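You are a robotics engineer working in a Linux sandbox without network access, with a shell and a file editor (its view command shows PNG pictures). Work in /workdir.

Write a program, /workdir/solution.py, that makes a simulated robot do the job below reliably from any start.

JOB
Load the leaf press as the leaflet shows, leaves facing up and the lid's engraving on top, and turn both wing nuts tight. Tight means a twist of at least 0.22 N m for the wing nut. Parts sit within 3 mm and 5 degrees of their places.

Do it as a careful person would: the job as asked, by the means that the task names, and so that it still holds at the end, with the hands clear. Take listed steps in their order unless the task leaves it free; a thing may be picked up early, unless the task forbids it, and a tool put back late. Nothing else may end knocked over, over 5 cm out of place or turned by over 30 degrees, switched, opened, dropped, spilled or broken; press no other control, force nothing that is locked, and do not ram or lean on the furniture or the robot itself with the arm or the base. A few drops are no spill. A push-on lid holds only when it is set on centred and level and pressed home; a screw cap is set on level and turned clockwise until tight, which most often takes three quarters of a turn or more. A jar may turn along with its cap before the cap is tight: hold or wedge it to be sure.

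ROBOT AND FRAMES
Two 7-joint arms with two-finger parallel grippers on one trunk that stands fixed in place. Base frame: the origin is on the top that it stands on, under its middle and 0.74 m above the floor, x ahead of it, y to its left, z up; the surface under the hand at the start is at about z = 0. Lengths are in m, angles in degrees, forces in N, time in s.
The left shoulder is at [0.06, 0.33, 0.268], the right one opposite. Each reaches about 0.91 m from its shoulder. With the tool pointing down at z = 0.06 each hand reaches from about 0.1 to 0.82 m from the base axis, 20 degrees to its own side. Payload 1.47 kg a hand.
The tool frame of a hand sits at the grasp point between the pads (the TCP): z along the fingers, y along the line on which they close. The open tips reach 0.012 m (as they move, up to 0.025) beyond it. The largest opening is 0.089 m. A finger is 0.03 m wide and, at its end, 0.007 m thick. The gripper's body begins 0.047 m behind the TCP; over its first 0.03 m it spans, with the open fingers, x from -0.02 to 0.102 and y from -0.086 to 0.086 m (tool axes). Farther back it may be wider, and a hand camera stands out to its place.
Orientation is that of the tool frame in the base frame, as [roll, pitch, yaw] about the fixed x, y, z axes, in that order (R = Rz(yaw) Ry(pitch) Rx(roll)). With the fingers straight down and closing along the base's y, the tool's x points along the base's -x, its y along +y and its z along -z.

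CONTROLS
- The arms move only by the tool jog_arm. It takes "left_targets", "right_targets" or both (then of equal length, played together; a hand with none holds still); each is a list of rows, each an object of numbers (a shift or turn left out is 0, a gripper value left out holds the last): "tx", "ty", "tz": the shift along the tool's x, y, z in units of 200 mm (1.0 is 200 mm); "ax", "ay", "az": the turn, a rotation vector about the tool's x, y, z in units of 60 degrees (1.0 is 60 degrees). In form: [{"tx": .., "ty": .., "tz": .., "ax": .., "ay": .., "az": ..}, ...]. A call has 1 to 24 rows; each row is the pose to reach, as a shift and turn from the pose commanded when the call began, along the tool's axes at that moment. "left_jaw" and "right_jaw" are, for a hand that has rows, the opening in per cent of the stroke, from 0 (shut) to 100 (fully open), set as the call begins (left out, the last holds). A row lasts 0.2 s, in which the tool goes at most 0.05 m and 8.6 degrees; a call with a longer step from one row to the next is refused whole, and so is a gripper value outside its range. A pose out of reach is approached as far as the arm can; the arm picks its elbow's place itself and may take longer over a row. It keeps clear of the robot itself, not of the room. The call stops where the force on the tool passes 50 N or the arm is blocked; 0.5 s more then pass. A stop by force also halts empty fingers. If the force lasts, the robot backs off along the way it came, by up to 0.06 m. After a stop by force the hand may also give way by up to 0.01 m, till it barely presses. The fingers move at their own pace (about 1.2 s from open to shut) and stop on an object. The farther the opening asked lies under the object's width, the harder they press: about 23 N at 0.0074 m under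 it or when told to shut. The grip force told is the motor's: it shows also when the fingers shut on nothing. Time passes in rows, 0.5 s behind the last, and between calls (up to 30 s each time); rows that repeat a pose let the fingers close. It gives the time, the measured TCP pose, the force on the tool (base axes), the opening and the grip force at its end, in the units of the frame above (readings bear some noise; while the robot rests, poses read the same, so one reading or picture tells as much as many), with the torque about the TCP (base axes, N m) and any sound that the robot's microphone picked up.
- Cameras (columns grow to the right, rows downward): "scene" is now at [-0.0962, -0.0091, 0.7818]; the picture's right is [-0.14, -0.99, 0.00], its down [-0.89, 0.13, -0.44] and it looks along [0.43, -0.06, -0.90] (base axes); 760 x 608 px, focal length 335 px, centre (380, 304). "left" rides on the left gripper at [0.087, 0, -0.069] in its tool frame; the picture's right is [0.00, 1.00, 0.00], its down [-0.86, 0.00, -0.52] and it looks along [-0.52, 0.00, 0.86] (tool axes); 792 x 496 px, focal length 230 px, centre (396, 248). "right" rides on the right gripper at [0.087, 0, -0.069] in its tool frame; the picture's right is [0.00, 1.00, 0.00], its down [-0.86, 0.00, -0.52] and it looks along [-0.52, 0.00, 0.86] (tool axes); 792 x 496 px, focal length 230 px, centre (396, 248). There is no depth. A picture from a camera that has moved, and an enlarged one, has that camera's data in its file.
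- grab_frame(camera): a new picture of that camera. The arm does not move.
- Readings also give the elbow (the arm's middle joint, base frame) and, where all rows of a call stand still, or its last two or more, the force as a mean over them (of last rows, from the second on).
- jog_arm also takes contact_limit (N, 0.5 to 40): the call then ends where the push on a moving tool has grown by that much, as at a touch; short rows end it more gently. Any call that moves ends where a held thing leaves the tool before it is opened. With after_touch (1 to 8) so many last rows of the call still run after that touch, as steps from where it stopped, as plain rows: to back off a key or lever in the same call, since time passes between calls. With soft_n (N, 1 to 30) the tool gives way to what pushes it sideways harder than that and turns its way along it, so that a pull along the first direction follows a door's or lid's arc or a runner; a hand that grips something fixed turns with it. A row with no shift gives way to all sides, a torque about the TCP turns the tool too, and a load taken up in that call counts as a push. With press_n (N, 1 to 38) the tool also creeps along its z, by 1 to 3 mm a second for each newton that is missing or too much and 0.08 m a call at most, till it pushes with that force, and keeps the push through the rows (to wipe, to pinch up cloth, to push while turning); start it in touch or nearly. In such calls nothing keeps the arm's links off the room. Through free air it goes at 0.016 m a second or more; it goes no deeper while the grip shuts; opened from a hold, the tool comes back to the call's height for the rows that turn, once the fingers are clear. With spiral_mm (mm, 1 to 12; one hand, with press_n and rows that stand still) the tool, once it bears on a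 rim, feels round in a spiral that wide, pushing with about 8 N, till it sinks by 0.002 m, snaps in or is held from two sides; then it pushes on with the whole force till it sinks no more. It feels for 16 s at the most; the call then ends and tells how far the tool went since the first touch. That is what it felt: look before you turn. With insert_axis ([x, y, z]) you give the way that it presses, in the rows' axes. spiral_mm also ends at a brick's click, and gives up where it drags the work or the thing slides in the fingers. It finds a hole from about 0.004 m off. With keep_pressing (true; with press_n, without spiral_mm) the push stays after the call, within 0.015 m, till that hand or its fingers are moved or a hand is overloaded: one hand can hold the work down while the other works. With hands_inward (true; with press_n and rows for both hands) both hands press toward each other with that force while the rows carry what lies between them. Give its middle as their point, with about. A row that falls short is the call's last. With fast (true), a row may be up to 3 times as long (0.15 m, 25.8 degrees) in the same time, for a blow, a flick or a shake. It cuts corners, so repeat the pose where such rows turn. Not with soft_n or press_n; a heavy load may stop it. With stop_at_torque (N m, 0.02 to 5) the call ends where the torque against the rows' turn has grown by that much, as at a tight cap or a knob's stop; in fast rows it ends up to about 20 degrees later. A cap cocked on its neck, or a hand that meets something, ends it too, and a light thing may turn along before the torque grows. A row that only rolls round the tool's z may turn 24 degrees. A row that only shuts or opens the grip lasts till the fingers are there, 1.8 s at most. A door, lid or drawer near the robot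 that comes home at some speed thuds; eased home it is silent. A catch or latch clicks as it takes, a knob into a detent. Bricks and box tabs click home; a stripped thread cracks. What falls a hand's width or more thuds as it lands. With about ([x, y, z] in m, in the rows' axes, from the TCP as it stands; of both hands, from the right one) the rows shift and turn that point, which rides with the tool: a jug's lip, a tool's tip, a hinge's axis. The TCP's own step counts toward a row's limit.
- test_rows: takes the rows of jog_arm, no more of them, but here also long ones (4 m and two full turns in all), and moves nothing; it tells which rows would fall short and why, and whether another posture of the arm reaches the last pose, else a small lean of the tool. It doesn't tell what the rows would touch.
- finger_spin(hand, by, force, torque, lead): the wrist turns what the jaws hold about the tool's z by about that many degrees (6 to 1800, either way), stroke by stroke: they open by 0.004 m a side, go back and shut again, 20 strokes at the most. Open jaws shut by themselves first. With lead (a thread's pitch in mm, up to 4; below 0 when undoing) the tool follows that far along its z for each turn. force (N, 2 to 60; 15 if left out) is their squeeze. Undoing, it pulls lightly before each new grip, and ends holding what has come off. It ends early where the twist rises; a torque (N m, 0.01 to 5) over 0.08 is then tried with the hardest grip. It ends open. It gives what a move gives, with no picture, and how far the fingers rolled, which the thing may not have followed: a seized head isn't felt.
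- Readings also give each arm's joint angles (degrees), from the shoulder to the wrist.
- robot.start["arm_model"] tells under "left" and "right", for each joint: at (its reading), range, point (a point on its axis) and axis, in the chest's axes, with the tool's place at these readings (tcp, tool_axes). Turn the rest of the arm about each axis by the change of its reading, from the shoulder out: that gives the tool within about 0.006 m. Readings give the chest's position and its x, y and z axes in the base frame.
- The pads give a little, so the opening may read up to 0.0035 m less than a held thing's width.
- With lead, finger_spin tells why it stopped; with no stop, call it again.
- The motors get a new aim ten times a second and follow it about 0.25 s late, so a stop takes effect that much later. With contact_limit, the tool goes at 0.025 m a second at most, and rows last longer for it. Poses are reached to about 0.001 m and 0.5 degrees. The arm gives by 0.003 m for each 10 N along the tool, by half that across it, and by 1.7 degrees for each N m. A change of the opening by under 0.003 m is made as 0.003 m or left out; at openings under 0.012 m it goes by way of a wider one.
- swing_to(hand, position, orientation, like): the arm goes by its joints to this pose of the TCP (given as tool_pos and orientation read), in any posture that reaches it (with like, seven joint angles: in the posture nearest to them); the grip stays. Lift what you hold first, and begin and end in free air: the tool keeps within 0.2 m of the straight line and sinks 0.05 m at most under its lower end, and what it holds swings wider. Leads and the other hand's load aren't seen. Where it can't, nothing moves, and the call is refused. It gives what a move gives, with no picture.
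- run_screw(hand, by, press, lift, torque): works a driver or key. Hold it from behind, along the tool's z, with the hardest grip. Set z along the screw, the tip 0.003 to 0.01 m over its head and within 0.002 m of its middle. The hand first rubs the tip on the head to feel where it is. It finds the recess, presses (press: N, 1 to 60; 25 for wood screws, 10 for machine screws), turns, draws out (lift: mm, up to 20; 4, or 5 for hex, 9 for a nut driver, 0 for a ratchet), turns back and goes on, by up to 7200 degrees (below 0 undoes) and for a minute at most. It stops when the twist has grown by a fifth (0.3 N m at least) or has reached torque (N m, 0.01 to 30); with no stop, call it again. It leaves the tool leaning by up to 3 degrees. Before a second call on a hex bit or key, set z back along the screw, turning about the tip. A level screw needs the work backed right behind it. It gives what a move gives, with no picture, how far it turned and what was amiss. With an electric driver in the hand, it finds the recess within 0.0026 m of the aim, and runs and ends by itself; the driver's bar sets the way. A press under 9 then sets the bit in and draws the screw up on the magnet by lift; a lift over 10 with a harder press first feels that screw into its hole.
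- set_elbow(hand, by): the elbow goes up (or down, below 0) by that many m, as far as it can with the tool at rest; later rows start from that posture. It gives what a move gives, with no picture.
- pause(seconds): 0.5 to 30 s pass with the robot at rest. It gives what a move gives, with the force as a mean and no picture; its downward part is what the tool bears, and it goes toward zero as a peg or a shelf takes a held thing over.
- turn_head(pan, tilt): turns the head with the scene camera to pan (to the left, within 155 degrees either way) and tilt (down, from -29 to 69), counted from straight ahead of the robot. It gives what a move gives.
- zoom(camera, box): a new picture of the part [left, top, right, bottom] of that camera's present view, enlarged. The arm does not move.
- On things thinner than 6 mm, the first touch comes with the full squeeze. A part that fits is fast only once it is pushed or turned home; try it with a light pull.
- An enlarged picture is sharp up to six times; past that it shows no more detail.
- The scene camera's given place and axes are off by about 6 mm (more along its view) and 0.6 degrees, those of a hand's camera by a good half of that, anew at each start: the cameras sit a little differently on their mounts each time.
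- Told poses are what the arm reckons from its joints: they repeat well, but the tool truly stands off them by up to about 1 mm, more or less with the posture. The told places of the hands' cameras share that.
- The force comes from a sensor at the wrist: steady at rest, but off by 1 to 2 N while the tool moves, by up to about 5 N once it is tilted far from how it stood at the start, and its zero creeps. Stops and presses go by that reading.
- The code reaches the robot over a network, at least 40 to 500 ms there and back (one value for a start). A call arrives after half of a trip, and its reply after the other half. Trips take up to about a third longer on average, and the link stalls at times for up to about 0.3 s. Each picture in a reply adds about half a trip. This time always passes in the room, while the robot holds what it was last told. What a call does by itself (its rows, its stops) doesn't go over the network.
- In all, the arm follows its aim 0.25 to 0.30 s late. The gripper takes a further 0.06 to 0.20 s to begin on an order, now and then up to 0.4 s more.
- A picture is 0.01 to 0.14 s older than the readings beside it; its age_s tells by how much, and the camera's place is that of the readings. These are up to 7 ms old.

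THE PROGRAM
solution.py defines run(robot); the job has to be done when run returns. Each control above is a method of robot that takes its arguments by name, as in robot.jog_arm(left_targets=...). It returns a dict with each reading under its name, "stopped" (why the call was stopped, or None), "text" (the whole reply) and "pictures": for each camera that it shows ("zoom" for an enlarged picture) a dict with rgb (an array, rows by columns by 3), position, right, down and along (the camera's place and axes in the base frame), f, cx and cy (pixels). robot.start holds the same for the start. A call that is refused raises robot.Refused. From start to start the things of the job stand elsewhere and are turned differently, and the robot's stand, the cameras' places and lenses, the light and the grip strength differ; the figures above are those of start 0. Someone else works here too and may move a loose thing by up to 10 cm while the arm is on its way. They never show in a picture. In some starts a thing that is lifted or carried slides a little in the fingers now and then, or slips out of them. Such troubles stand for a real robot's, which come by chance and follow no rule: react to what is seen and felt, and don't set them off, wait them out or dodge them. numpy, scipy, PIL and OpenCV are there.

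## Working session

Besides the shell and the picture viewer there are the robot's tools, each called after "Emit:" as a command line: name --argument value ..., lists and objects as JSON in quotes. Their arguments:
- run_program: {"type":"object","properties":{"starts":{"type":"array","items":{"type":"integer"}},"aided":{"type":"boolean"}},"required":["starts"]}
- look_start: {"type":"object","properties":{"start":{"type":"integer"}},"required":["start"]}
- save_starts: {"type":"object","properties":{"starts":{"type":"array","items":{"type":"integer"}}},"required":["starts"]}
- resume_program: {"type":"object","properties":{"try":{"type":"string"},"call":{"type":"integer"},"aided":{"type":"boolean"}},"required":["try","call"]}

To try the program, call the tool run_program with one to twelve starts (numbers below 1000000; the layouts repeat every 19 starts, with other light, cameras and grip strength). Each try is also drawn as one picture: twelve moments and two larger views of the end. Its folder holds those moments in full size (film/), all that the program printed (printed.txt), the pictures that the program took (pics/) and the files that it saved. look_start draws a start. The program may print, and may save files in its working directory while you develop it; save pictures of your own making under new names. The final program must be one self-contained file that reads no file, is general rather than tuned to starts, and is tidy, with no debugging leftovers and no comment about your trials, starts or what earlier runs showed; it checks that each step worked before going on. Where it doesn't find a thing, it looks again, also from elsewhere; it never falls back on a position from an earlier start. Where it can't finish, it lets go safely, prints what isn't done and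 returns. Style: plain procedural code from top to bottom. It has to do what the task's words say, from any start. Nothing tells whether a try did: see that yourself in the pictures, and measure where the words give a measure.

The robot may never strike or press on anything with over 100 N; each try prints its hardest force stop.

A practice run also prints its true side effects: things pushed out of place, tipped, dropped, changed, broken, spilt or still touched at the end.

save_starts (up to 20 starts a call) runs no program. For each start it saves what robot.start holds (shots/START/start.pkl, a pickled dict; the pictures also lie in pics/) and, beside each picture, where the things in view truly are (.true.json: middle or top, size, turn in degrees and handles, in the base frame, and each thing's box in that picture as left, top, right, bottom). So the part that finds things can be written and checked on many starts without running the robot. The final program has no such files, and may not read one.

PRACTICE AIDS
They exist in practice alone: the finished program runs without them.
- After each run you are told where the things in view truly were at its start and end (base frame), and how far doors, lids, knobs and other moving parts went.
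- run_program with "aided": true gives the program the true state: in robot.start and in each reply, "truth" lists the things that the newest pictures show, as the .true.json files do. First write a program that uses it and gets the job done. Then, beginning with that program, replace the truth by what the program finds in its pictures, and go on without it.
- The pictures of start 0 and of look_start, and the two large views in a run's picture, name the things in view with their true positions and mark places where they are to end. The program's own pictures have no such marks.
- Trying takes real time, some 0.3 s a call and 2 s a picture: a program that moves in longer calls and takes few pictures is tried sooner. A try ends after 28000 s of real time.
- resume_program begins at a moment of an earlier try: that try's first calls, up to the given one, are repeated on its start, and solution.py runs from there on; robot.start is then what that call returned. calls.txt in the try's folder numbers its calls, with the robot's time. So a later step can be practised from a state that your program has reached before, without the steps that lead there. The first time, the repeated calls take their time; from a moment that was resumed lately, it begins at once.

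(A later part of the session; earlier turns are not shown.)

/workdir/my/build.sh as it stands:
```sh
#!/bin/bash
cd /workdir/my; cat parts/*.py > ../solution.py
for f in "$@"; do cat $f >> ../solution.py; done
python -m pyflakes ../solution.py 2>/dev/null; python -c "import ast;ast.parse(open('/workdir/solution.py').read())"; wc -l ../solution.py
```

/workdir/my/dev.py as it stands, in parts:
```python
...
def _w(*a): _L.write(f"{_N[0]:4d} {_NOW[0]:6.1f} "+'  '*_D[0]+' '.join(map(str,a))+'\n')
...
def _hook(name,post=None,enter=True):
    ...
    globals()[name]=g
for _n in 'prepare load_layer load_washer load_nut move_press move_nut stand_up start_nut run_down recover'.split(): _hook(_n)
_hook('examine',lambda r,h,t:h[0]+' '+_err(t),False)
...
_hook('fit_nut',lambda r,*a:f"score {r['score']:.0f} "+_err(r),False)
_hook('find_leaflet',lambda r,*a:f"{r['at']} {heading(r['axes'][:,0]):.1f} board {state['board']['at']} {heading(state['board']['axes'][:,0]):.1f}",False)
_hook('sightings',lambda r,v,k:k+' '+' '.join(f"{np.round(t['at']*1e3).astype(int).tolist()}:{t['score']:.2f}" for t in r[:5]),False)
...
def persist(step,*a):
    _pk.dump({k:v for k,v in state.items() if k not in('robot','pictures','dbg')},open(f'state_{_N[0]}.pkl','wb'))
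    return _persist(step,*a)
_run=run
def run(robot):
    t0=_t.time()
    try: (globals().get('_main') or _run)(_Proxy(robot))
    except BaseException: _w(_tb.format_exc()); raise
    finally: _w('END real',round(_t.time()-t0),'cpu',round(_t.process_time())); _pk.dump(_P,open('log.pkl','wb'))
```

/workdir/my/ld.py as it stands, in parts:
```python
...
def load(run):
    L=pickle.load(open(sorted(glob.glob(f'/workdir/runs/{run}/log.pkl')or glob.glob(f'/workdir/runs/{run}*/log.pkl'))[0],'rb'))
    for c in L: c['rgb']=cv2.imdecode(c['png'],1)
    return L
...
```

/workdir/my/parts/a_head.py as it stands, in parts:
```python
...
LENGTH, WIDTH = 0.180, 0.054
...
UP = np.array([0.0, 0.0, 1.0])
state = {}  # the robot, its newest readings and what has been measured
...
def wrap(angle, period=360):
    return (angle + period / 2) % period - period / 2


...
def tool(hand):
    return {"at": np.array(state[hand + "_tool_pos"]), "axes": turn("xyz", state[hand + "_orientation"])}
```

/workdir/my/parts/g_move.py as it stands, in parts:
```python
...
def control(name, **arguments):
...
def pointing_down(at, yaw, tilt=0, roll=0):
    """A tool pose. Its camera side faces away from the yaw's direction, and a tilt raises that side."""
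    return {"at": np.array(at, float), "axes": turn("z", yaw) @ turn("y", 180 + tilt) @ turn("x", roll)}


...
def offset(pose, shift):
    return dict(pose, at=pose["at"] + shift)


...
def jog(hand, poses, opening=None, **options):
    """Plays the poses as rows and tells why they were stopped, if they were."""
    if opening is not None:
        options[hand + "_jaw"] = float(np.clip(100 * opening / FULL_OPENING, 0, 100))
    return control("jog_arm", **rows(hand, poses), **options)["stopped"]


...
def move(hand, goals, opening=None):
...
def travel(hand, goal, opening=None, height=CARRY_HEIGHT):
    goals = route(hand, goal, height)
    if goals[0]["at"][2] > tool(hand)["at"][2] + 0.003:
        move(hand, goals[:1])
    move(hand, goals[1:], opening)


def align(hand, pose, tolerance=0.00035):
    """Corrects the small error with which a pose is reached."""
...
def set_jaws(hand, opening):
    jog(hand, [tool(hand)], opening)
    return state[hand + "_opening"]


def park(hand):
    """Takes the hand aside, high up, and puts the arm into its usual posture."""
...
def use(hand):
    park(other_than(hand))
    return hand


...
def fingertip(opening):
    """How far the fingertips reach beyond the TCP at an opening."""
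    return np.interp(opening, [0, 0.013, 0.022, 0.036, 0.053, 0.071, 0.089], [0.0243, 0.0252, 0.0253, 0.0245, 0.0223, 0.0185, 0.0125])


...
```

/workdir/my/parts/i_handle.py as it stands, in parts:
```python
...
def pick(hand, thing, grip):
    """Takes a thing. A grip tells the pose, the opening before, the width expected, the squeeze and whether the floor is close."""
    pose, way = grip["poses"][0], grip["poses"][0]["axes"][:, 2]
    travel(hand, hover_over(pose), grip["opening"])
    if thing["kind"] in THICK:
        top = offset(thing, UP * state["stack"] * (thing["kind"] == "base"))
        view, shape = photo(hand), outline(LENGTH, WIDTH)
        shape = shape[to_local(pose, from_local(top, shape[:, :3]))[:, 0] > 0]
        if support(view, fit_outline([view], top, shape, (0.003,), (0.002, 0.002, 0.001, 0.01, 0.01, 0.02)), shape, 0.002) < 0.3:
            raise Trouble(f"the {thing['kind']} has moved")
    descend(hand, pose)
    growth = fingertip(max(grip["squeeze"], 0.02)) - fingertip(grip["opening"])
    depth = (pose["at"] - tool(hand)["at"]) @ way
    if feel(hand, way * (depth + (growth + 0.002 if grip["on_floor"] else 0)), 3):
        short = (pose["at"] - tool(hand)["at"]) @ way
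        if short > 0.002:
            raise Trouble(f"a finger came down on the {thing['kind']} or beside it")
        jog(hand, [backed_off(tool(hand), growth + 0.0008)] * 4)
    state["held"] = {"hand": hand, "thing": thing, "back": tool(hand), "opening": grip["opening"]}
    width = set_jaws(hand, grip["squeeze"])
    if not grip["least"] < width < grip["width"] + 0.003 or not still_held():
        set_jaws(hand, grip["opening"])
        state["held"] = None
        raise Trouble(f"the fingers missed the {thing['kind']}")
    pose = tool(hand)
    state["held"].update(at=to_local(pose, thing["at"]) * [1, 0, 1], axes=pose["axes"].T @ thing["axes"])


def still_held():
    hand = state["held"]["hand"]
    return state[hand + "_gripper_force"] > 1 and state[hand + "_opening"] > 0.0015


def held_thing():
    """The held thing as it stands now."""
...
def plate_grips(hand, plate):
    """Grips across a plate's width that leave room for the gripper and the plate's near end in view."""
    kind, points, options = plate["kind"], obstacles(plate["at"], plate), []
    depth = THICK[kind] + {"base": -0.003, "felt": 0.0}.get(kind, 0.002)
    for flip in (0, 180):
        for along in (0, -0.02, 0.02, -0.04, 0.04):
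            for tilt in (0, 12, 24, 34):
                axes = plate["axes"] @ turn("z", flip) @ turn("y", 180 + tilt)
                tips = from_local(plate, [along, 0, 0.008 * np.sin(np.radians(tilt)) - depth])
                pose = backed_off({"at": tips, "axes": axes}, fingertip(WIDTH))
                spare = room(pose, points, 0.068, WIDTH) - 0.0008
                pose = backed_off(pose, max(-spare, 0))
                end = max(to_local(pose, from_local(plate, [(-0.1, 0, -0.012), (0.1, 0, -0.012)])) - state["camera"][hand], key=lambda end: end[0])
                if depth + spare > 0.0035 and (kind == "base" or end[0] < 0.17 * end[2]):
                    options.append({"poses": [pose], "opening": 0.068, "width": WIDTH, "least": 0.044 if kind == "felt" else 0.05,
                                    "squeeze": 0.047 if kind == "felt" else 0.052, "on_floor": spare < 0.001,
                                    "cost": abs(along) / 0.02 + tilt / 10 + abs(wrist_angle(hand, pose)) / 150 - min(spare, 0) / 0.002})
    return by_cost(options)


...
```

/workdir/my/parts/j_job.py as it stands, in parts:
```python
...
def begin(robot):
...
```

```bash
cd /workdir/my; python - <<'E'
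import re
s=open('dev.py').read()
s=s.replace("""for _n in 'prepare load_layer load_washer load_nut move_press move_nut stand_up start_nut run_down recover'.split(): _hook(_n)""",
"""for _n in 'prepare load_layer load_washer load_nut move_press move_nut start_nut run_down recover fetch_nut take_nut_on_bolt'.split(): _hook(_n)
for _n in 'stand_up tip_over pick_upright tighten'.split(): _hook(_n,lambda r,*a:str(r))
_hook('find_wings',lambda r,*a:str(r),False)
_hook('fit_plate',lambda r,*a:f"merit {state['dbg']:.2f}" if state['dbg']<1.4 else '',False)""")
s=s.replace("""_hook('find_leaflet'""","""#_hook('find_leaflet'""")
s=s.replace("""_run=run
def run(robot):
    t0=_t.time()""","""_T0=_t.time(); _CAP=[7,5400]; _TRB=[0]
class _Stop(Exception): pass
_recover=recover
def recover():
    _TRB[0]+=1
    if _TRB[0]>_CAP[0] or _t.time()-_T0>_CAP[1]: raise _Stop()
    return _recover()
_run=run
def run(robot):
    t0=_t.time()""")
s=s.replace("""    except BaseException: _w(_tb""","""    except _Stop: _w('DEV CAP'); print('DEV CAP')
    except BaseException: _w(_tb""")
open('dev.py','w').write(s)
E
cat > x1.py <<'E'

def _main(robot):
    begin(robot)
    felts=[u for u in robot.start['truth'] if 'felt' in u['name']]
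    u=max(felts,key=lambda u:u['centre'][0])
    at=np.r_[u['centre'][:2],0.027]
    hand='left' if at[1]>-0.06 else 'right'
    use(hand)
    pose=pointing_down(at+UP*(fingertip(WIDTH)-0.006),u['yaw'] if abs(wrap(u['yaw']-90))<30 else u['yaw']+180)
    travel(hand,offset(pose,0.1*UP),0.068); move(hand,[offset(pose,0.006*UP)]); align(hand,offset(pose,0.006*UP),0.001); move(hand,[pose])
    def rd(): return f"{state[hand+'_opening']*1e3:.1f}/{state[hand+'_gripper_force']:.1f}"
    for asks in ([50],[49],[51],[53,50],[48],[53,49],[50],[49],[51],[53,50],[47],[0]):
        s=f"{hand} {asks}: "
        for a in asks:
            st=jog(hand,[tool(hand)],a/1000); s+=rd()+('! ' if st else ' ')
        control('pause',seconds=0.6); s+='p '+rd()
        st=jog(hand,[offset(pose,0.01*UP)]*4); s+=' up '+rd()+('!' if st else '')
        jog(hand,[pose]*4); s+=' dn '+rd()
        set_jaws(hand,0.068); _w(s)
E
./build.sh dev.py x1.py; python - <<'E'
import pickle
d=pickle.load(open('/workdir/shots/0/start.pkl','rb')); print(d.keys())
E
ls /workdir/shots/0/pics; head -c 900 /workdir/shots/0/pics/*scene.true.json
```

```text
1792 ../solution.py
dict_keys(['stopped', 'text', 'time', 'left_tool_pos', 'left_orientation', 'left_ft_force', 'left_wrist_torque', 'left_opening', 'left_gripper_force', 'left_joint angles', 'left_elbow', 'right_tool_pos', 'right_orientation', 'right_ft_force', 'right_wrist_torque', 'right_opening', 'right_gripper_force', 'right_joint angles', 'right_elbow', 'chest position', 'chest axes', 'head pan, tilt', 'pictures', 'arm_model'])
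000_left.json
000_left.png
000_left.true.json
000_right.json
000_right.png
000_right.true.json
000_scene.json
000_scene.png
000_scene.true.json
{"time_s": 0.0, "things": [{"name": "press base", "centre": [0.406, -0.109, 0.041], "size": [0.18, 0.054, 0.064], "yaw": 90.0, "tilt": 0, "foot_top_z": [0.009, 0.073], "box": [357, 242, 425, 272]}, {"name": "felt pad", "centre": [0.421, 0.1, 0.024], "size": [0.18, 0.054, 0.006], "yaw": -89.0, "tilt": 0, "foot_top_z": [0.021, 0.027], "box": [280, 249, 348, 275]}, {"name": "red leaf blotter", "centre": [0.327, -0.325, 0.024], "size": [0.18, 0.054, 0.005], "yaw": -89.0, "tilt": 0, "foot_top_z": [0.021, 0.026], "box": [441, 259, 512, 285]}, {"name": "yellow leaf blotter", "centre": [0.225, 0.098, 0.024], "size": [0.18, 0.054, 0.005], "yaw": -89.0, "tilt": 0, "foot_top_z": [0.021, 0.026], "box": [282, 313, 357, 344]}, {"name": "green leaf blotter", "centre": [0.425, -0.324, 0.024], "size": [0.18, 0.054, 0.005], "yaw": -89.0, "tilt": 0, "foot_top_z": [0.021, 0.026], "box": [433, 230, 500, 254]
```

Emit:
run_program --starts '[1,17,8,0,5,11]' --aided true

```text
start 1: the program ran to its end; ended at 108 s after 69 calls; force stops 0; side effects: none; picture: runs/018_start1/film.png
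truly, at the start (base frame, m): press base middle [0.322, -0.189, 0.041], turned -90.0 degrees; felt pad middle [0.408, 0.024, 0.024], turned -90.0 degrees; red leaf blotter middle [0.313, -0.401, 0.024], turned -90.0 degrees; yellow leaf blotter middle [0.212, 0.022, 0.024], turned -90.0 degrees; green leaf blotter middle [0.411, -0.4, 0.024], turned -90.0 degrees; felt pad middle [0.215, -0.402, 0.024], turned -90.0 degrees; press lid middle [0.31, 0.023, 0.027], turned -90.0 degrees; steel washer middle [0.216, -0.164, 0.02], turned -90.0 degrees; steel washer middle [0.217, -0.216, 0.02], turned -90.0 degrees; wing nut middle [0.395, -0.166, 0.016], turned 127.0 degrees; wing nut middle [0.181, -0.278, 0.016], turned -25.0 degrees; leaf press leaflet middle [0.589, -0.23, 0.133], turned -88.0 degrees; letter n block middle [0.4, 0.168, 0.021], turned -84.0 degrees; teal project board middle [0.312, -0.189, 0.011], turned -90.0 degrees; letter y block middle [0.325, 0.168, 0.021], turned -84.0 degrees; letter o block middle [0.4, 0.23, 0.021], turned -95.0 degrees
truly, at the end (base frame, m): press base middle [0.322, -0.189, 0.041], turned -90.0 degrees; felt pad middle [0.408, 0.024, 0.024], turned -90.0 degrees; red leaf blotter middle [0.313, -0.401, 0.024], turned -90.0 degrees; yellow leaf blotter middle [0.212, 0.022, 0.024], turned -90.0 degrees; green leaf blotter middle [0.411, -0.4, 0.024], turned -90.0 degrees; felt pad middle [0.215, -0.402, 0.024], turned -90.0 degrees; press lid middle [0.31, 0.023, 0.027], turned -90.0 degrees; steel washer middle [0.216, -0.164, 0.02], turned -90.0 degrees; steel washer middle [0.217, -0.216, 0.02], turned -90.0 degrees; wing nut middle [0.394, -0.164, 0.016], turned 127.0 degrees; wing nut middle [0.179, -0.277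, 0.016], turned -25.0 degrees; letter n block middle [0.4, 0.168, 0.021], turned -84.0 degrees; letter y block middle [0.325, 0.168, 0.021], turned -84.0 degrees; letter o block middle [0.4, 0.23, 0.021], turned -95.0 degrees; letter h block middle [0.25, 0.168, 0.021], turned -95.0 degrees; green leaf block middle [0.325, 0.23, 0.021], turned -84.0 degrees

start 17: the program ran to its end; ended at 101 s after 70 calls; force stops 0; side effects: none; picture: runs/018_start17/film.png
truly, at the start (base frame, m): press base middle [0.4, -0.261, 0.041], turned -45.0 degrees; felt pad middle [0.443, -0.07, 0.024], turned -89.0 degrees; red leaf blotter middle [0.349, -0.495, 0.024], turned -89.0 degrees; yellow leaf blotter middle [0.247, -0.072, 0.024], turned -89.0 degrees; green leaf blotter middle [0.447, -0.494, 0.024], turned -89.0 degrees; felt pad middle [0.251, -0.496, 0.024], turned -89.0 degrees; press lid middle [0.345, -0.071, 0.027], turned -89.0 degrees; steel washer middle [0.252, -0.258, 0.02], turned -89.0 degrees; steel washer middle [0.252, -0.31, 0.02], turned -89.0 degrees; wing nut middle [0.144, -0.451, 0.007], turned 143.0 degrees; wing nut middle [0.143, -0.515, 0.007], turned -31.0 degrees; letter n block middle [0.4, 0.068, 0.021], turned -84.0 degrees; leaf press leaflet middle [0.619, -0.274, 0.133], turned -91.0 degrees; letter y block middle [0.325, 0.068, 0.021], turned -84.0 degrees; letter o block middle [0.4, 0.13, 0.021], turned -95.0 degrees; teal project board middle [0.347, -0.283, 0.011], turned -89.0 degrees
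truly, at the end (base frame, m): press base middle [0.4, -0.261, 0.041], turned -45.0 degrees; felt pad middle [0.443, -0.07, 0.024], turned -89.0 degrees; red leaf blotter middle [0.349, -0.495, 0.024], turned -89.0 degrees; yellow leaf blotter middle [0.247, -0.072, 0.024], turned -89.0 degrees; green leaf blotter middle [0.447, -0.494, 0.024], turned -89.0 degrees; press lid middle [0.345, -0.071, 0.027], turned -89.0 degrees; letter n block middle [0.4, 0.068, 0.021], turned -84.0 degrees; letter y block middle [0.325, 0.068, 0.021], turned -84.0 degrees; letter o block middle [0.4, 0.13, 0.021], turned -95.0 degrees; green leaf block middle [0.325, 0.13, 0.021], turned -84.0 degrees; teal project board middle [0.347, -0.283, 0.011], turned -89.0 degrees; letter h block middle [0.25, 0.068, 0.021], turned -95.0 degrees; leaf press leaflet middle [0.619, -0.274, 0.133], turned -91.0 degrees; thumb nut middle [0.25, 0.13, 0.017], turned 90.0 degrees; letter a block middle [0.325, 0.39, 0.021], turned -90.0 degrees; thumb nut middle [0.25, 0.39, 0.017], turned 90.0 degrees

start 8: the program ran to its end; ended at 106 s after 70 calls; force stops 0; side effects: none; picture: runs/018_start8/film.png
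truly, at the start (base frame, m): press base middle [0.363, -0.124, 0.041], turned -98.0 degrees; felt pad middle [0.405, 0.087, 0.024], turned -86.0 degrees; red leaf blotter middle [0.336, -0.343, 0.024], turned -86.0 degrees; yellow leaf blotter middle [0.21, 0.074, 0.024], turned -86.0 degrees; green leaf blotter middle [0.434, -0.336, 0.024], turned -86.0 degrees; felt pad middle [0.238, -0.349, 0.024], turned -86.0 degrees; press lid middle [0.308, 0.08, 0.027], turned -86.0 degrees; steel washer middle [0.225, -0.112, 0.02], turned -86.0 degrees; steel washer middle [0.229, -0.164, 0.02], turned -86.0 degrees; wing nut middle [0.168, -0.214, 0.01], turned -30.0 degrees; wing nut middle [0.467, -0.165, 0.015], turned -115.0 degrees; leaf press leaflet middle [0.61, -0.067, 0.133], turned -91.0 degrees; teal project board middle [0.322, -0.131, 0.011], turned -86.0 degrees; letter n block middle [0.4, 0.268, 0.021], turned -84.0 degrees; letter y block middle [0.325, 0.268, 0.021], turned -84.0 degrees; letter o block middle [0.4, 0.33, 0.021], turned -95.0 degrees
truly, at the end (base frame, m): press base middle [0.363, -0.124, 0.041], turned -98.0 degrees; felt pad middle [0.405, 0.087, 0.024], turned -86.0 degrees; red leaf blotter middle [0.336, -0.343, 0.024], turned -86.0 degrees; yellow leaf blotter middle [0.21, 0.074, 0.024], turned -86.0 degrees; green leaf blotter middle [0.434, -0.336, 0.024], turned -86.0 degrees; felt pad middle [0.238, -0.349, 0.024], turned -86.0 degrees; press lid middle [0.308, 0.08, 0.027], turned -86.0 degrees; steel washer middle [0.225, -0.112, 0.02], turned -86.0 degrees; steel washer middle [0.229, -0.164, 0.02], turned -86.0 degrees; wing nut middle [0.168, -0.214, 0.009], turned -29.0 degrees; wing nut middle [0.467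, -0.165, 0.015], turned -115.0 degrees; letter n block middle [0.4, 0.268, 0.021], turned -84.0 degrees; letter y block middle [0.325, 0.268, 0.021], turned -84.0 degrees; teal project board middle [0.322, -0.131, 0.011], turned -86.0 degrees; letter h block middle [0.25, 0.268, 0.021], turned -95.0 degrees; letter o block middle [0.4, 0.33, 0.021], turned -95.0 degrees

start 0: the program ran to its end; ended at 100 s after 68 calls; force stops 0; side effects: none; picture: runs/018_start0/film.png
truly, at the start (base frame, m): press base middle [0.406, -0.109, 0.041], turned 90.0 degrees; felt pad middle [0.421, 0.1, 0.024], turned -89.0 degrees; red leaf blotter middle [0.327, -0.325, 0.024], turned -89.0 degrees; yellow leaf blotter middle [0.225, 0.098, 0.024], turned -89.0 degrees; green leaf blotter middle [0.425, -0.324, 0.024], turned -89.0 degrees; felt pad middle [0.229, -0.326, 0.024], turned -89.0 degrees; press lid middle [0.323, 0.099, 0.027], turned -89.0 degrees; steel washer middle [0.23, -0.088, 0.02], turned -89.0 degrees; steel washer middle [0.231, -0.14, 0.02], turned -89.0 degrees; wing nut middle [0.345, -0.117, 0.016], turned -36.0 degrees; wing nut middle [0.128, -0.04, 0.007], turned 7.0 degrees; leaf press leaflet middle [0.618, -0.121, 0.133], turned -91.0 degrees; teal project board middle [0.325, -0.113, 0.011], turned -89.0 degrees; letter n block middle [0.4, 0.268, 0.021], turned -84.0 degrees; letter y block middle [0.325, 0.268, 0.021], turned -84.0 degrees; letter o block middle [0.4, 0.33, 0.021], turned -95.0 degrees
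truly, at the end (base frame, m): press base middle [0.406, -0.109, 0.041], turned 90.0 degrees; felt pad middle [0.422, 0.099, 0.024], turned -89.0 degrees; red leaf blotter middle [0.327, -0.325, 0.024], turned -89.0 degrees; yellow leaf blotter middle [0.225, 0.098, 0.024], turned -89.0 degrees; green leaf blotter middle [0.425, -0.324, 0.024], turned -89.0 degrees; felt pad middle [0.229, -0.326, 0.024], turned -89.0 degrees; press lid middle [0.323, 0.099, 0.027], turned -89.0 degrees; steel washer middle [0.23, -0.088, 0.02], turned -89.0 degrees; steel washer middle [0.231, -0.14, 0.02], turned -89.0 degrees; wing nut middle [0.343, -0.116, 0.016], turned -36.0 degrees; wing nut middle [0.128, -0.04, 0.007], turned 7.0 degrees; letter n block middle [0.4, 0.268, 0.021], turned -84.0 degrees; letter y block middle [0.325, 0.268, 0.021], turned -84.0 degrees; letter o block middle [0.4, 0.33, 0.021], turned -95.0 degrees; teal project board middle [0.325, -0.113, 0.011], turned -89.0 degrees; letter h block middle [0.25, 0.268, 0.021], turned -95.0 degrees

start 5: the program ran to its end; ended at 101 s after 69 calls; force stops 0; side effects: none; picture: runs/018_start5/film.png
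truly, at the start (base frame, m): press base middle [0.321, -0.209, 0.041], turned -97.0 degrees; felt pad middle [0.435, -0.009, 0.024], turned -97.0 degrees; red leaf blotter middle [0.285, -0.418, 0.024], turned -97.0 degrees; yellow leaf blotter middle [0.241, 0.015, 0.024], turned -97.0 degrees; green leaf blotter middle [0.382, -0.43, 0.024], turned -97.0 degrees; felt pad middle [0.188, -0.406, 0.024], turned -97.0 degrees; press lid middle [0.338, 0.003, 0.027], turned -97.0 degrees; steel washer middle [0.22, -0.17, 0.02], turned -97.0 degrees; steel washer middle [0.214, -0.221, 0.02], turned -97.0 degrees; wing nut middle [0.255, -0.117, 0.016], turned 113.0 degrees; wing nut middle [0.474, -0.167, 0.008], turned -172.0 degrees; leaf press leaflet middle [0.618, -0.196, 0.133], turned -89.0 degrees; teal project board middle [0.312, -0.207, 0.011], turned -97.0 degrees; letter n block middle [0.4, 0.168, 0.021], turned -84.0 degrees; letter y block middle [0.325, 0.168, 0.021], turned -84.0 degrees; letter o block middle [0.4, 0.23, 0.021], turned -95.0 degrees
truly, at the end (base frame, m): press base middle [0.321, -0.209, 0.041], turned -97.0 degrees; felt pad middle [0.436, -0.008, 0.024], turned -97.0 degrees; red leaf blotter middle [0.285, -0.418, 0.024], turned -97.0 degrees; yellow leaf blotter middle [0.241, 0.015, 0.024], turned -97.0 degrees; green leaf blotter middle [0.382, -0.43, 0.024], turned -97.0 degrees; felt pad middle [0.188, -0.406, 0.024], turned -97.0 degrees; press lid middle [0.338, 0.003, 0.027], turned -97.0 degrees; steel washer middle [0.22, -0.17, 0.02], turned -97.0 degrees; steel washer middle [0.214, -0.221, 0.02], turned -97.0 degrees; wing nut middle [0.256, -0.118, 0.016], turned 113.0 degrees; wing nut middle [0.474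, -0.167, 0.008], turned -172.0 degrees; letter n block middle [0.4, 0.168, 0.021], turned -84.0 degrees; letter y block middle [0.325, 0.168, 0.021], turned -84.0 degrees; teal project board middle [0.312, -0.207, 0.011], turned -97.0 degrees; letter o block middle [0.4, 0.23, 0.021], turned -95.0 degrees; letter h block middle [0.25, 0.168, 0.021], turned -95.0 degrees

start 11: the program ran to its end; ended at 119 s after 69 calls; force stops 0; side effects: none; picture: runs/018_start11/film.png
truly, at the start (base frame, m): press base middle [0.354, -0.076, 0.041], turned 75.0 degrees; felt pad middle [0.415, 0.122, 0.024], turned -89.0 degrees; red leaf blotter middle [0.326, -0.304, 0.024], turned -89.0 degrees; yellow leaf blotter middle [0.219, 0.118, 0.024], turned -89.0 degrees; green leaf blotter middle [0.424, -0.301, 0.024], turned -89.0 degrees; felt pad middle [0.228, -0.306, 0.024], turned -89.0 degrees; press lid middle [0.317, 0.12, 0.027], turned -89.0 degrees; steel washer middle [0.226, -0.068, 0.02], turned -89.0 degrees; steel washer middle [0.227, -0.12, 0.02], turned -89.0 degrees; wing nut middle [0.132, -0.001, 0.007], turned 121.0 degrees; wing nut middle [0.45, -0.02, 0.016], turned 95.0 degrees; leaf press leaflet middle [0.591, -0.044, 0.133], turned -90.0 degrees; teal project board middle [0.321, -0.092, 0.011], turned -89.0 degrees; letter n block middle [0.4, 0.268, 0.021], turned -84.0 degrees; letter y block middle [0.325, 0.268, 0.021], turned -84.0 degrees; letter o block middle [0.4, 0.33, 0.021], turned -95.0 degrees
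truly, at the end (base frame, m): press base middle [0.354, -0.076, 0.041], turned 75.0 degrees; felt pad middle [0.415, 0.121, 0.024], turned -89.0 degrees; red leaf blotter middle [0.326, -0.304, 0.024], turned -89.0 degrees; yellow leaf blotter middle [0.219, 0.118, 0.024], turned -89.0 degrees; green leaf blotter middle [0.424, -0.301, 0.024], turned -89.0 degrees; felt pad middle [0.228, -0.306, 0.024], turned -89.0 degrees; press lid middle [0.317, 0.12, 0.027], turned -89.0 degrees; steel washer middle [0.226, -0.068, 0.02], turned -89.0 degrees; steel washer middle [0.227, -0.12, 0.02], turned -89.0 degrees; wing nut middle [0.132, -0.001, 0.007], turned 121.0 degrees; wing nut middle [0.45, -0.018, 0.016], turned 95.0 degrees; letter n block middle [0.4, 0.268, 0.021], turned -84.0 degrees; letter y block middle [0.325, 0.268, 0.021], turned -84.0 degrees; letter o block middle [0.4, 0.33, 0.021], turned -95.0 degrees; letter h block middle [0.25, 0.268, 0.021], turned -95.0 degrees; green leaf block middle [0.325, 0.33, 0.021], turned -84.0 degrees
```

```bash
cd /workdir/runs; for s in 1 17 8 0 5 11; do echo "== $s"; cut -c13- 018_start$s/trace.txt | grep -v STOP; done
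```

```text
== 1
left [50]: 50.8/2.3 p 50.8/2.4 up 50.8/1.7 dn 50.8/1.9
left [49]: 50.0/3.0 p 50.0/2.5 up 50.0/3.0 dn 50.0/3.0
left [51]: 51.6/2.1 p 51.6/1.5 up 51.6/1.5 dn 51.6/1.9
left [53, 50]: 52.8/1.4 52.0/5.8! p 50.8/2.4 up 50.8/2.2 dn 50.8/2.1
left [48]: 49.2/3.5 p 49.2/4.0 up 49.2/3.9 dn 49.2/3.7
left [53, 49]: 53.6/0.7 50.0/4.1! p 50.0/2.1 up 50.0/3.2 dn 50.0/2.8
left [50]: 50.8/2.1 p 50.8/2.7 up 50.4/1.8 dn 50.8/2.7
left [49]: 48.4/4.5 p 48.4/4.7 up 48.4/4.2 dn 48.4/3.9
left [51]: 51.6/1.8! p 51.6/1.0 up 51.6/1.4 dn 51.6/1.4
left [53, 50]: 53.6/0.6 52.0/4.6! p 50.0/2.7 up 50.0/2.4 dn 50.4/2.3
left [47]: 46.4/5.8 p 46.4/6.6 up 46.4/6.5 dn 46.4/6.4
left [0]: 40.4/24.8 p 40.4/24.7 up 40.4/24.5 dn 40.4/25.3
END real 256 cpu 1
== 17
right [50]: 49.9/2.9 p 49.9/2.9 up 49.9/2.1 dn 50.4/2.9
right [49]: 48.7/4.1 p 48.7/3.7 up 48.7/4.0 dn 48.7/3.8
right [51]: 51.1/1.8 p 51.1/2.0 up 51.1/1.5 dn 51.1/1.5
right [53, 50]: 53.5/0.5 48.7/3.8 p 48.7/3.6 up 48.7/3.7 dn 48.7/4.1
right [48]: 49.2/3.7 p 49.2/3.7 up 49.2/3.4 dn 49.2/3.2
right [53, 49]: 53.5/1.1 52.3/4.1! p 49.9/2.8 up 49.9/3.4 dn 49.9/2.7
right [50]: 50.9/2.7 p 50.9/2.4 up 50.9/1.8 dn 50.9/2.0
right [49]: 49.7/3.0 p 49.9/2.8 up 49.7/3.0 dn 49.9/3.4
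right [51]: 51.6/1.8 p 51.6/2.2 up 51.1/2.0 dn 51.1/1.8
right [53, 50]: 53.5/1.2 49.2/3.9 p 49.2/3.8 up 48.7/3.0 dn 49.2/3.2
right [47]: 43.7/18.1 p 47.5/5.1 up 47.5/4.5 dn 47.5/4.5
right [0]: 40.8/23.3 p 40.8/23.2 up 40.3/21.9 dn 40.8/22.9
END real 223 cpu 1
== 8
left [50]: 50.7/2.0 p 51.3/1.9 up 50.7/1.5 dn 50.7/2.2
left [49]: 50.4/2.8 p 50.4/2.9 up 50.1/2.2 dn 50.1/2.3
left [51]: 52.8/3.5! p 51.6/1.5 up 51.6/1.7 dn 51.6/1.1
left [53, 50]: 53.1/1.2 52.5/1.4! p 52.8/0.0 up 50.7/1.7 dn 51.6/3.3
left [48]: 48.9/4.2 p 48.9/3.7 up 48.9/3.8 dn 49.2/3.9
left [53, 49]: 53.7/1.2 51.6/0.0 p 50.1/2.9 up 50.1/2.1 dn 50.1/2.5
left [50]: 50.7/2.2 p 50.7/2.6 up 50.7/1.9 dn 50.7/2.8
left [49]: 50.4/2.6 p 50.4/2.8 up 50.4/2.6 dn 50.4/2.3
left [51]: 51.3/1.9 p 51.3/1.7 up 51.3/1.6 dn 51.3/2.2
left [53, 50]: 54.0/0.7 53.1/1.1! p 50.7/2.4 up 50.7/1.3 dn 50.7/1.8
left [47]: 48.9/4.7 p 48.9/5.1 up 48.3/4.3 dn 48.3/4.8
left [0]: 41.7/17.3 p 41.7/17.9 up 41.7/17.6 dn 41.7/17.8
END real 239 cpu 1
== 0
left [50]: 51.2/1.7 p 51.2/2.4 up 50.7/1.8 dn 51.2/1.7
left [49]: 50.4/2.6 p 50.4/2.5 up 49.9/2.5 dn 50.4/2.7
left [51]: 51.5/1.5! p 51.5/1.3 up 51.5/1.4 dn 51.5/1.1
left [53, 50]: 53.3/1.0 50.4/2.7 p 50.4/2.9 up 50.4/2.4 dn 50.4/2.8
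left [48]: 48.1/0.0 p 49.7/3.7 up 49.7/3.2 dn 49.7/3.3
left [53, 49]: 53.6/0.9 49.1/3.2 p 49.1/3.4 up 49.1/3.3 dn 49.1/3.2
left [50]: 51.2/2.2 p 51.2/1.8 up 51.2/1.2 dn 51.2/2.2
left [49]: 50.4/2.8 p 50.4/3.1 up 49.9/2.2 dn 50.4/2.8
left [51]: 52.0/0.9 p 51.5/1.5 up 51.5/1.7 dn 51.5/1.2
left [53, 50]: 54.1/0.8 49.9/2.7 p 50.4/2.9 up 49.9/1.9 dn 50.4/2.6
left [47]: 48.9/4.0 p 48.9/3.9 up 48.9/3.8 dn 48.9/3.8
left [0]: 41.1/20.0 p 41.1/20.3 up 41.1/20.5 dn 41.1/19.6
END real 243 cpu 1
== 5
left [50]: 50.9/2.3 p 50.9/1.9 up 50.9/1.8 dn 50.9/2.1
left [49]: 49.9/3.1 p 49.9/3.0 up 49.9/3.0 dn 49.9/2.8
left [51]: 51.5/1.7 p 51.5/1.7 up 51.2/1.8 dn 51.5/2.0
left [53, 50]: 54.1/0.4 50.9/2.7 p 50.9/2.2 up 50.9/1.9 dn 50.9/1.8
left [48]: 48.6/3.9 p 49.3/4.1 up 48.6/3.1 dn 48.6/3.3
left [53, 49]: 53.1/0.1 50.6/2.6 p 50.6/2.7 up 49.9/2.5 dn 50.6/2.8
left [50]: 51.2/2.3 p 51.2/1.9 up 50.9/2.2 dn 50.9/2.0
left [49]: 49.9/3.0 p 49.9/3.2 up 49.9/2.6 dn 49.9/2.7
left [51]: 51.5/1.4 p 51.5/1.9 up 51.5/1.2 dn 51.5/1.9
left [53, 50]: 52.8/1.0 50.9/1.8 p 50.9/2.3 up 50.9/2.0 dn 50.9/2.4
left [47]: 48.3/3.8 p 48.6/4.8 up 48.3/3.5 dn 48.3/4.3
left [0]: 40.3/25.2 p 40.3/24.0 up 40.3/23.9 dn 40.3/24.3
END real 239 cpu 1
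== 11
left [50]: 50.8/2.3 p 50.8/1.8 up 50.8/1.4 dn 50.8/2.0
left [49]: 49.9/2.8 p 49.9/3.2 up 49.9/2.8 dn 50.5/4.0
left [51]: 51.5/1.5 p 51.5/1.2 up 51.5/1.2 dn 51.5/1.5
left [53, 50]: 53.3/0.6 50.8/2.0 p 50.8/1.9 up 50.8/1.9 dn 51.2/2.3
left [48]: 49.3/3.7 p 49.3/3.5 up 49.3/3.2 dn 49.6/4.4
left [53, 49]: 53.9/1.2 49.9/2.9 p 49.9/2.9 up 49.9/2.7 dn 49.9/2.9
left [50]: 50.8/2.9 p 50.8/2.4 up 50.8/2.1 dn 50.8/2.3
left [49]: 49.9/2.7 p 49.9/2.9 up 49.9/2.1 dn 49.9/3.0
left [51]: 51.5/2.1 p 51.5/2.1 up 51.5/1.0 dn 51.5/2.3
left [53, 50]: 53.3/1.3 51.2/2.3 p 51.2/2.4 up 50.8/1.4 dn 51.2/2.2
left [47]: 48.7/4.3 p 48.7/4.4 up 48.7/3.7 dn 48.7/4.5
left [0]: 40.9/22.9 p 40.9/23.0 up 40.9/22.8 dn 40.9/22.6
END real 265 cpu 1
```

```bash
cd /workdir/my; python - <<'E'
import re
p='parts/i_handle.py'; s=open(p).read()
s=s.replace('''"least": 0.044 if kind == "felt" else 0.05,''','''"least": 0.044,''').replace('''"squeeze": 0.047 if kind == "felt" else 0.052''','''"squeeze": 0.049 if kind == "felt" else 0.051''')
s=s.replace('''    hand = state["held"]["hand"]
    return state[hand + "_gripper_force"] > 1 and state[hand + "_opening"] > 0.0015
''','''    hand = state["held"]["hand"]
    if state[hand + "_gripper_force"] < 1.5:
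        control("pause", seconds=0.6)  # soft felt may throw the fingers back for a moment
    return state[hand + "_gripper_force"] > 1 and state[hand + "_opening"] > 0.0015
''')
s=s.replace('''    width = set_jaws(hand, grip["squeeze"])
    if not grip["least"] < width < grip["width"] + 0.003 or not still_held():
''','''    set_jaws(hand, grip["squeeze"])
    if not (still_held() and grip["least"] < state[hand + "_opening"] < grip["width"] + 0.003):
''')
open(p,'w').write(s)
E
cd ../runs; grep -n "> load_nut" 017_start*/trace.txt | head; ls 017_start0/state*; python - <<'E'
import pickle
d=pickle.load(open('/workdir/runs/017_start0/'+sorted(__import__('os').listdir('/workdir/runs/017_start0'))[-2],'rb'))
print([k for k in d if not k.startswith(('left','right'))]); print(d['nuts_on'],d['needed'])
E
tail -5 017_start0/calls.txt; wc -l 017_start0/calls.txt; tail -1 017_start0/trace.txt
```

```text
017_start0/trace.txt:169: 532  775.3 > load_nut 0
017_start0/trace.txt:192: 672  980.4 > load_nut 0
017_start0/trace.txt:201: 726 1072.3 > load_nut 0
017_start0/trace.txt:207: 743 1087.6 > load_nut 0
017_start0/trace.txt:213: 760 1103.0 > load_nut 0
017_start0/trace.txt:219: 777 1118.2 > load_nut 0
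017_start0/trace.txt:225: 794 1133.3 > load_nut 0
017_start1/trace.txt:210: 643 1022.7 > load_nut 0
017_start1/trace.txt:222: 699 1119.2 > load_nut 0
017_start1/trace.txt:255: 868 1448.8 > load_nut 0
017_start0/state_0.pkl
017_start0/state_25.pkl
017_start0/state_274.pkl
017_start0/state_312.pkl
017_start0/state_356.pkl
017_start0/state_399.pkl
017_start0/state_439.pkl
017_start0/state_472.pkl
017_start0/state_498.pkl
017_start0/state_52.pkl
017_start0/state_532.pkl
['stopped', 'text', 'time', 'chest position', 'chest axes', 'head pan, tilt', 'truth', 'arm_model', 'things', 'held', 'top', 'stack', 'nuts_on', 'turning_line', 'needed', 'random', 'gain', 'mount', 'camera', 'lens', 'settled', 'table_warmth', 'board', 'leaflet']
[] ['base', 'nut', 'nut']
809 1147.1 s jog_arm
810 1148.5 s pause
811 1148.6 s zoom
812 1154.0 s jog_arm
813 1156.3 s swing_to
813 017_start0/calls.txt
 813 1156.3 END real 3165 cpu 35
```

```bash
cd /workdir/runs; for f in 014_start2 016_start0 015_start0; do echo == $f; sed -n '/^def _main/,$p' $f/solution.py | cut -c1-200| head -20; done; sed -n '169,192p' 017_start0/trace.txt | cut -c1-200
```

```text
== 014_start2
== 016_start0
== 015_start0
 532  775.3 > load_nut 0
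 544  786.1   = fit_nut score 147 nut [269.3 -56.9  14.7] yaw -24.4 lean 114.8 | err [-0.7  0.1] yaw -0.4 tilt 117 z [0.004, 0.025]
 544  786.1   = examine l nut [269.3 -56.9  14.5] yaw -24.4 lean 114.8 | err [-0.7  0.1] yaw -0.4 tilt 117 z [0.004, 0.025]
 544  786.1   > stand_up nut
 550  800.4     = pick l nut [-9.6  0.  20.9] yaw 65 lean 0 o 0.0356 g 22.6
 572  830.2   = fit_nut score 147 nut [ 353.3 -120.8   68.2] yaw -149.3 lean 115.8 | err [-0.7  0.2] yaw 0.7 tilt 117 z [0.058, 0.079]
 572  830.2   = examine l nut [ 353.3 -120.8   68.4] yaw -149.3 lean 115.8 | err [-0.7  0.2] yaw 0.7 tilt 117 z [0.058, 0.079]
 572  830.2   > stand_up nut
 578  841.2     = pick l nut [-9.6  0.  20.1] yaw -240 lean 0 o 0.0356 g 22.4
 600  871.2   = fit_nut score 148 nut [ 354.  -120.9   68.3] yaw 30.3 lean 115.3 | err [0.  0.1] yaw 0.3 tilt 117 z [0.058, 0.079]
 600  871.2   = examine l nut [ 354.  -120.9   68.4] yaw 30.3 lean 115.3 | err [0.  0.1] yaw 0.3 tilt 117 z [0.058, 0.079]
 600  871.2   > stand_up nut
 606  881.7     = pick l nut [-9.7 -0.  20.5] yaw -240 lean 0 o 0.0356 g 21.8
 628  911.9   = fit_nut score 137 nut [ 353.  -122.3   68.6] yaw -157.8 lean 115.7 | err [ 0.  -0.3] yaw -0.8 tilt 117 z [0.058, 0.079]
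 628  911.9   = examine l nut [ 353.  -122.3   68.7] yaw -157.8 lean 115.7 | err [ 0.  -0.3] yaw -0.8 tilt 117 z [0.058, 0.079]
 628  911.9   > stand_up nut
 634  922.7     = pick l nut [-9.2  0.  20.1] yaw -248 lean 0 o 0.0356 g 22.5
 656  952.9   = fit_nut score 140 nut [ 354.8 -121.5   68.6] yaw 34.9 lean 116.8 | err [-0.2 -0.5] yaw -0.1 tilt 117 z [0.058, 0.079]
 656  952.9   = examine l nut [ 354.8 -121.5   68.9] yaw 34.9 lean 116.8 | err [-0.2 -0.5] yaw -0.1 tilt 117 z [0.058, 0.079]
 656  952.9   > stand_up nut
 662  963.4     = pick l nut [-9.4  0.  20.3] yaw -235 lean 0 o 0.0356 g 23.1
 672  980.4   !! load_nut the wing nut doesn't stand up
 672  980.4 > recover
 672  980.4 > load_nut 0
```

```bash
cd /workdir/my; cat > mkres.py <<'E'
import sys,base64,zlib
run,call,steps=sys.argv[1],int(sys.argv[2]),sys.argv[3]
b=base64.b64encode(zlib.compress(open(f'/workdir/runs/{run}/state_{call}.pkl','rb').read())).decode()
open('res.py','w').write(f'''
def _main(robot):
    import base64,zlib
    state.update(_pk.loads(zlib.decompress(base64.b64decode("{b}"))))
    state.update(robot.start,robot=robot); _N[0]={call}; state['nuts_on']=dict(state['nuts_on'] or {{}})
    try:
        for step,arg in [{steps}]: persist(step,arg)
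        print("DONE")
    except Trouble as t: print("Stopped",t)
    recover(); park("left"); park("right")
''')
E
python mkres.py 017_start0 532 "(load_nut,0),(load_nut,1)"; ./build.sh dev.py res.py
```

```text
1785 ../solution.py
```

Emit:
resume_program --try "017_start0" --call 532 --aided true

```text
start 0: the program ran to its end; ended at 1170 s after 249 calls; force stops 0; side effects: none; picture: runs/019_start0/film.png
truly, at the start (base frame, m): press base middle [0.406, -0.109, 0.041], turned 90.0 degrees; felt pad middle [0.421, 0.1, 0.024], turned -89.0 degrees; red leaf blotter middle [0.327, -0.325, 0.024], turned -89.0 degrees; yellow leaf blotter middle [0.225, 0.098, 0.024], turned -89.0 degrees; green leaf blotter middle [0.425, -0.324, 0.024], turned -89.0 degrees; felt pad middle [0.229, -0.326, 0.024], turned -89.0 degrees; press lid middle [0.323, 0.099, 0.027], turned -89.0 degrees; steel washer middle [0.23, -0.088, 0.02], turned -89.0 degrees; steel washer middle [0.231, -0.14, 0.02], turned -89.0 degrees; wing nut middle [0.345, -0.117, 0.016], turned -36.0 degrees; wing nut middle [0.128, -0.04, 0.007], turned 7.0 degrees; leaf press leaflet middle [0.618, -0.121, 0.133], turned -91.0 degrees; teal project board middle [0.325, -0.113, 0.011], turned -89.0 degrees; letter n block middle [0.4, 0.268, 0.021], turned -84.0 degrees; letter y block middle [0.325, 0.268, 0.021], turned -84.0 degrees; letter o block middle [0.4, 0.33, 0.021], turned -95.0 degrees
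truly, at the end (base frame, m): press base middle [0.36, -0.114, 0.041], turned 80.0 degrees; felt pad middle [0.36, -0.115, 0.048], turned -100.0 degrees; red leaf blotter middle [0.36, -0.114, 0.032], turned -100.0 degrees; yellow leaf blotter middle [0.36, -0.115, 0.037], turned -100.0 degrees; green leaf blotter middle [0.36, -0.114, 0.042], turned -100.0 degrees; felt pad middle [0.36, -0.113, 0.027], turned -100.0 degrees; press lid middle [0.36, -0.114, 0.057], turned -100.0 degrees; steel washer middle [0.371, -0.045, 0.065], turned -92.0 degrees; steel washer middle [0.348, -0.183, 0.064], turned -70.0 degrees; wing nut middle [0.349, -0.183, 0.076], turned -4.0 degrees; wing nut middle [0.337, -0.118, 0.072], turned -23.0 degrees; iron chase middle [0.335, 0.46, 0.023], turned -90.0 degrees; green leaf block middle [0.325, 0.33, 0.021], turned -84.0 degrees; locking bar middle [0.207, 0.46, 0.023], turned 0.0 degrees; thumb nut middle [0.25, 0.33, 0.017], turned 90.0 degrees; blue project board middle [0.325, 0.46, 0.005], turned -90.0 degrees
solution.py:1191: RuntimeWarning: invalid value encountered in arccos
  askew = np.degrees(np.arccos(np.abs(pose["axes"][:, 1] @ nut["axes"]).max()))
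Trying again: the left hand can't get where it would look from.
Stopped the left arm fell short
```

```bash
cd /workdir/runs; cut -c1-200 019_start0/trace.txt
```

```text
 532    0.0 > load_nut 0
 532    0.0   > fetch_nut left
 544  786.3     = fit_nut score 130 nut [269.2 -56.6  14.3] yaw -23.4 lean 117.0 | err [-0.8  0.4] yaw 0.6 tilt 117 z [0.004, 0.025]
 544  786.3     = examine l nut [269.2 -56.6  14.3] yaw -23.4 lean 117.0 | err [-0.8  0.4] yaw 0.6 tilt 117 z [0.004, 0.025]
 544  786.3     > stand_up nut
 549  799.7       = pick l nut [-9.4 -0.  19.2] yaw 66 lean 0 o 0.0356 g 22.6
 558  817.5     = stand_up True
 570  831.0     = fit_nut score 70 nut [ 337.7 -118.    72.5] yaw 45.1 lean 0.0 | err [-0.3 -0. ] yaw 0.1 tilt 0 z [0.063, 0.082]
 570  831.0     = examine l nut [ 337.7 -118.    72.5] yaw 45.1 lean 0.0 | err [-0.3 -0. ] yaw 0.1 tilt 0 z [0.063, 0.082]
 570  831.0     > pick_upright left nut
 578  844.9     = pick_upright True
 578  844.9   > start_nut left 0
 583  851.7     = find_bolt [0. 0.] s 0.58
 590  864.2   > run_down left 0
 666 1039.7     STOP stopped in row 9 (left hand): the torque grew by the amount asked; the commanded pose is now the measured one
 666 1039.7     > tighten left
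 671 1044.9     = tighten 0.37
 674 1048.8 > load_nut 1
 674 1048.8   > fetch_nut left
 686 1061.3     = fit_nut score 166 nut [127.4 -39.3   6.6] yaw 5.6 lean 90.0 | err [-0.6  0.7] yaw -1.4 tilt 90 z [0.0, 0.014]
 686 1061.3     = examine l nut [127.4 -39.3   6.6] yaw 5.6 lean 90.0 | err [-0.6  0.7] yaw -1.4 tilt 90 z [0.0, 0.014]
 686 1061.3     > tip_over left nut
 692 1074.5     = tip_over True
 704 1085.4     = fit_nut score 142 nut [127.6 -42.3   5.3] yaw 6.8 lean 117.0 | err [-0.4 -0.3] yaw -0.2 tilt 117 z [-0.005, 0.016]
 704 1085.4     = examine l nut [127.6 -42.3   5.3] yaw 6.8 lean 117.0 | err [-0.4 -0.3] yaw -0.2 tilt 117 z [-0.005, 0.016]
 704 1085.4     > stand_up nut
 710 1098.7       = pick l nut [-8.9 -0.  21.3] yaw -263 lean 0 o 0.0356 g 23.5
 719 1115.9     = stand_up True
 732 1128.7     = fit_nut score 70 nut [ 338.2 -118.9   72.5] yaw -136.7 lean 0.0 | err [0.2 0.1] yaw 0.3 tilt 0 z [0.063, 0.082]
 732 1128.7     = examine l nut [ 338.2 -118.9   72.5] yaw -136.7 lean 0.0 | err [0.2 0.1] yaw 0.3 tilt 0 z [0.063, 0.082]
 732 1128.7     > pick_upright left nut
 740 1140.9     = pick_upright True
 740 1140.9   > start_nut left 1
 766 1140.9     !! start_nut the left hand can't get where it would look from
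 766 1140.9 > recover
 768 1145.2   !! recover the left arm fell short
 768 1145.2 > recover
 781 1169.9 END real 1126 cpu 10
```

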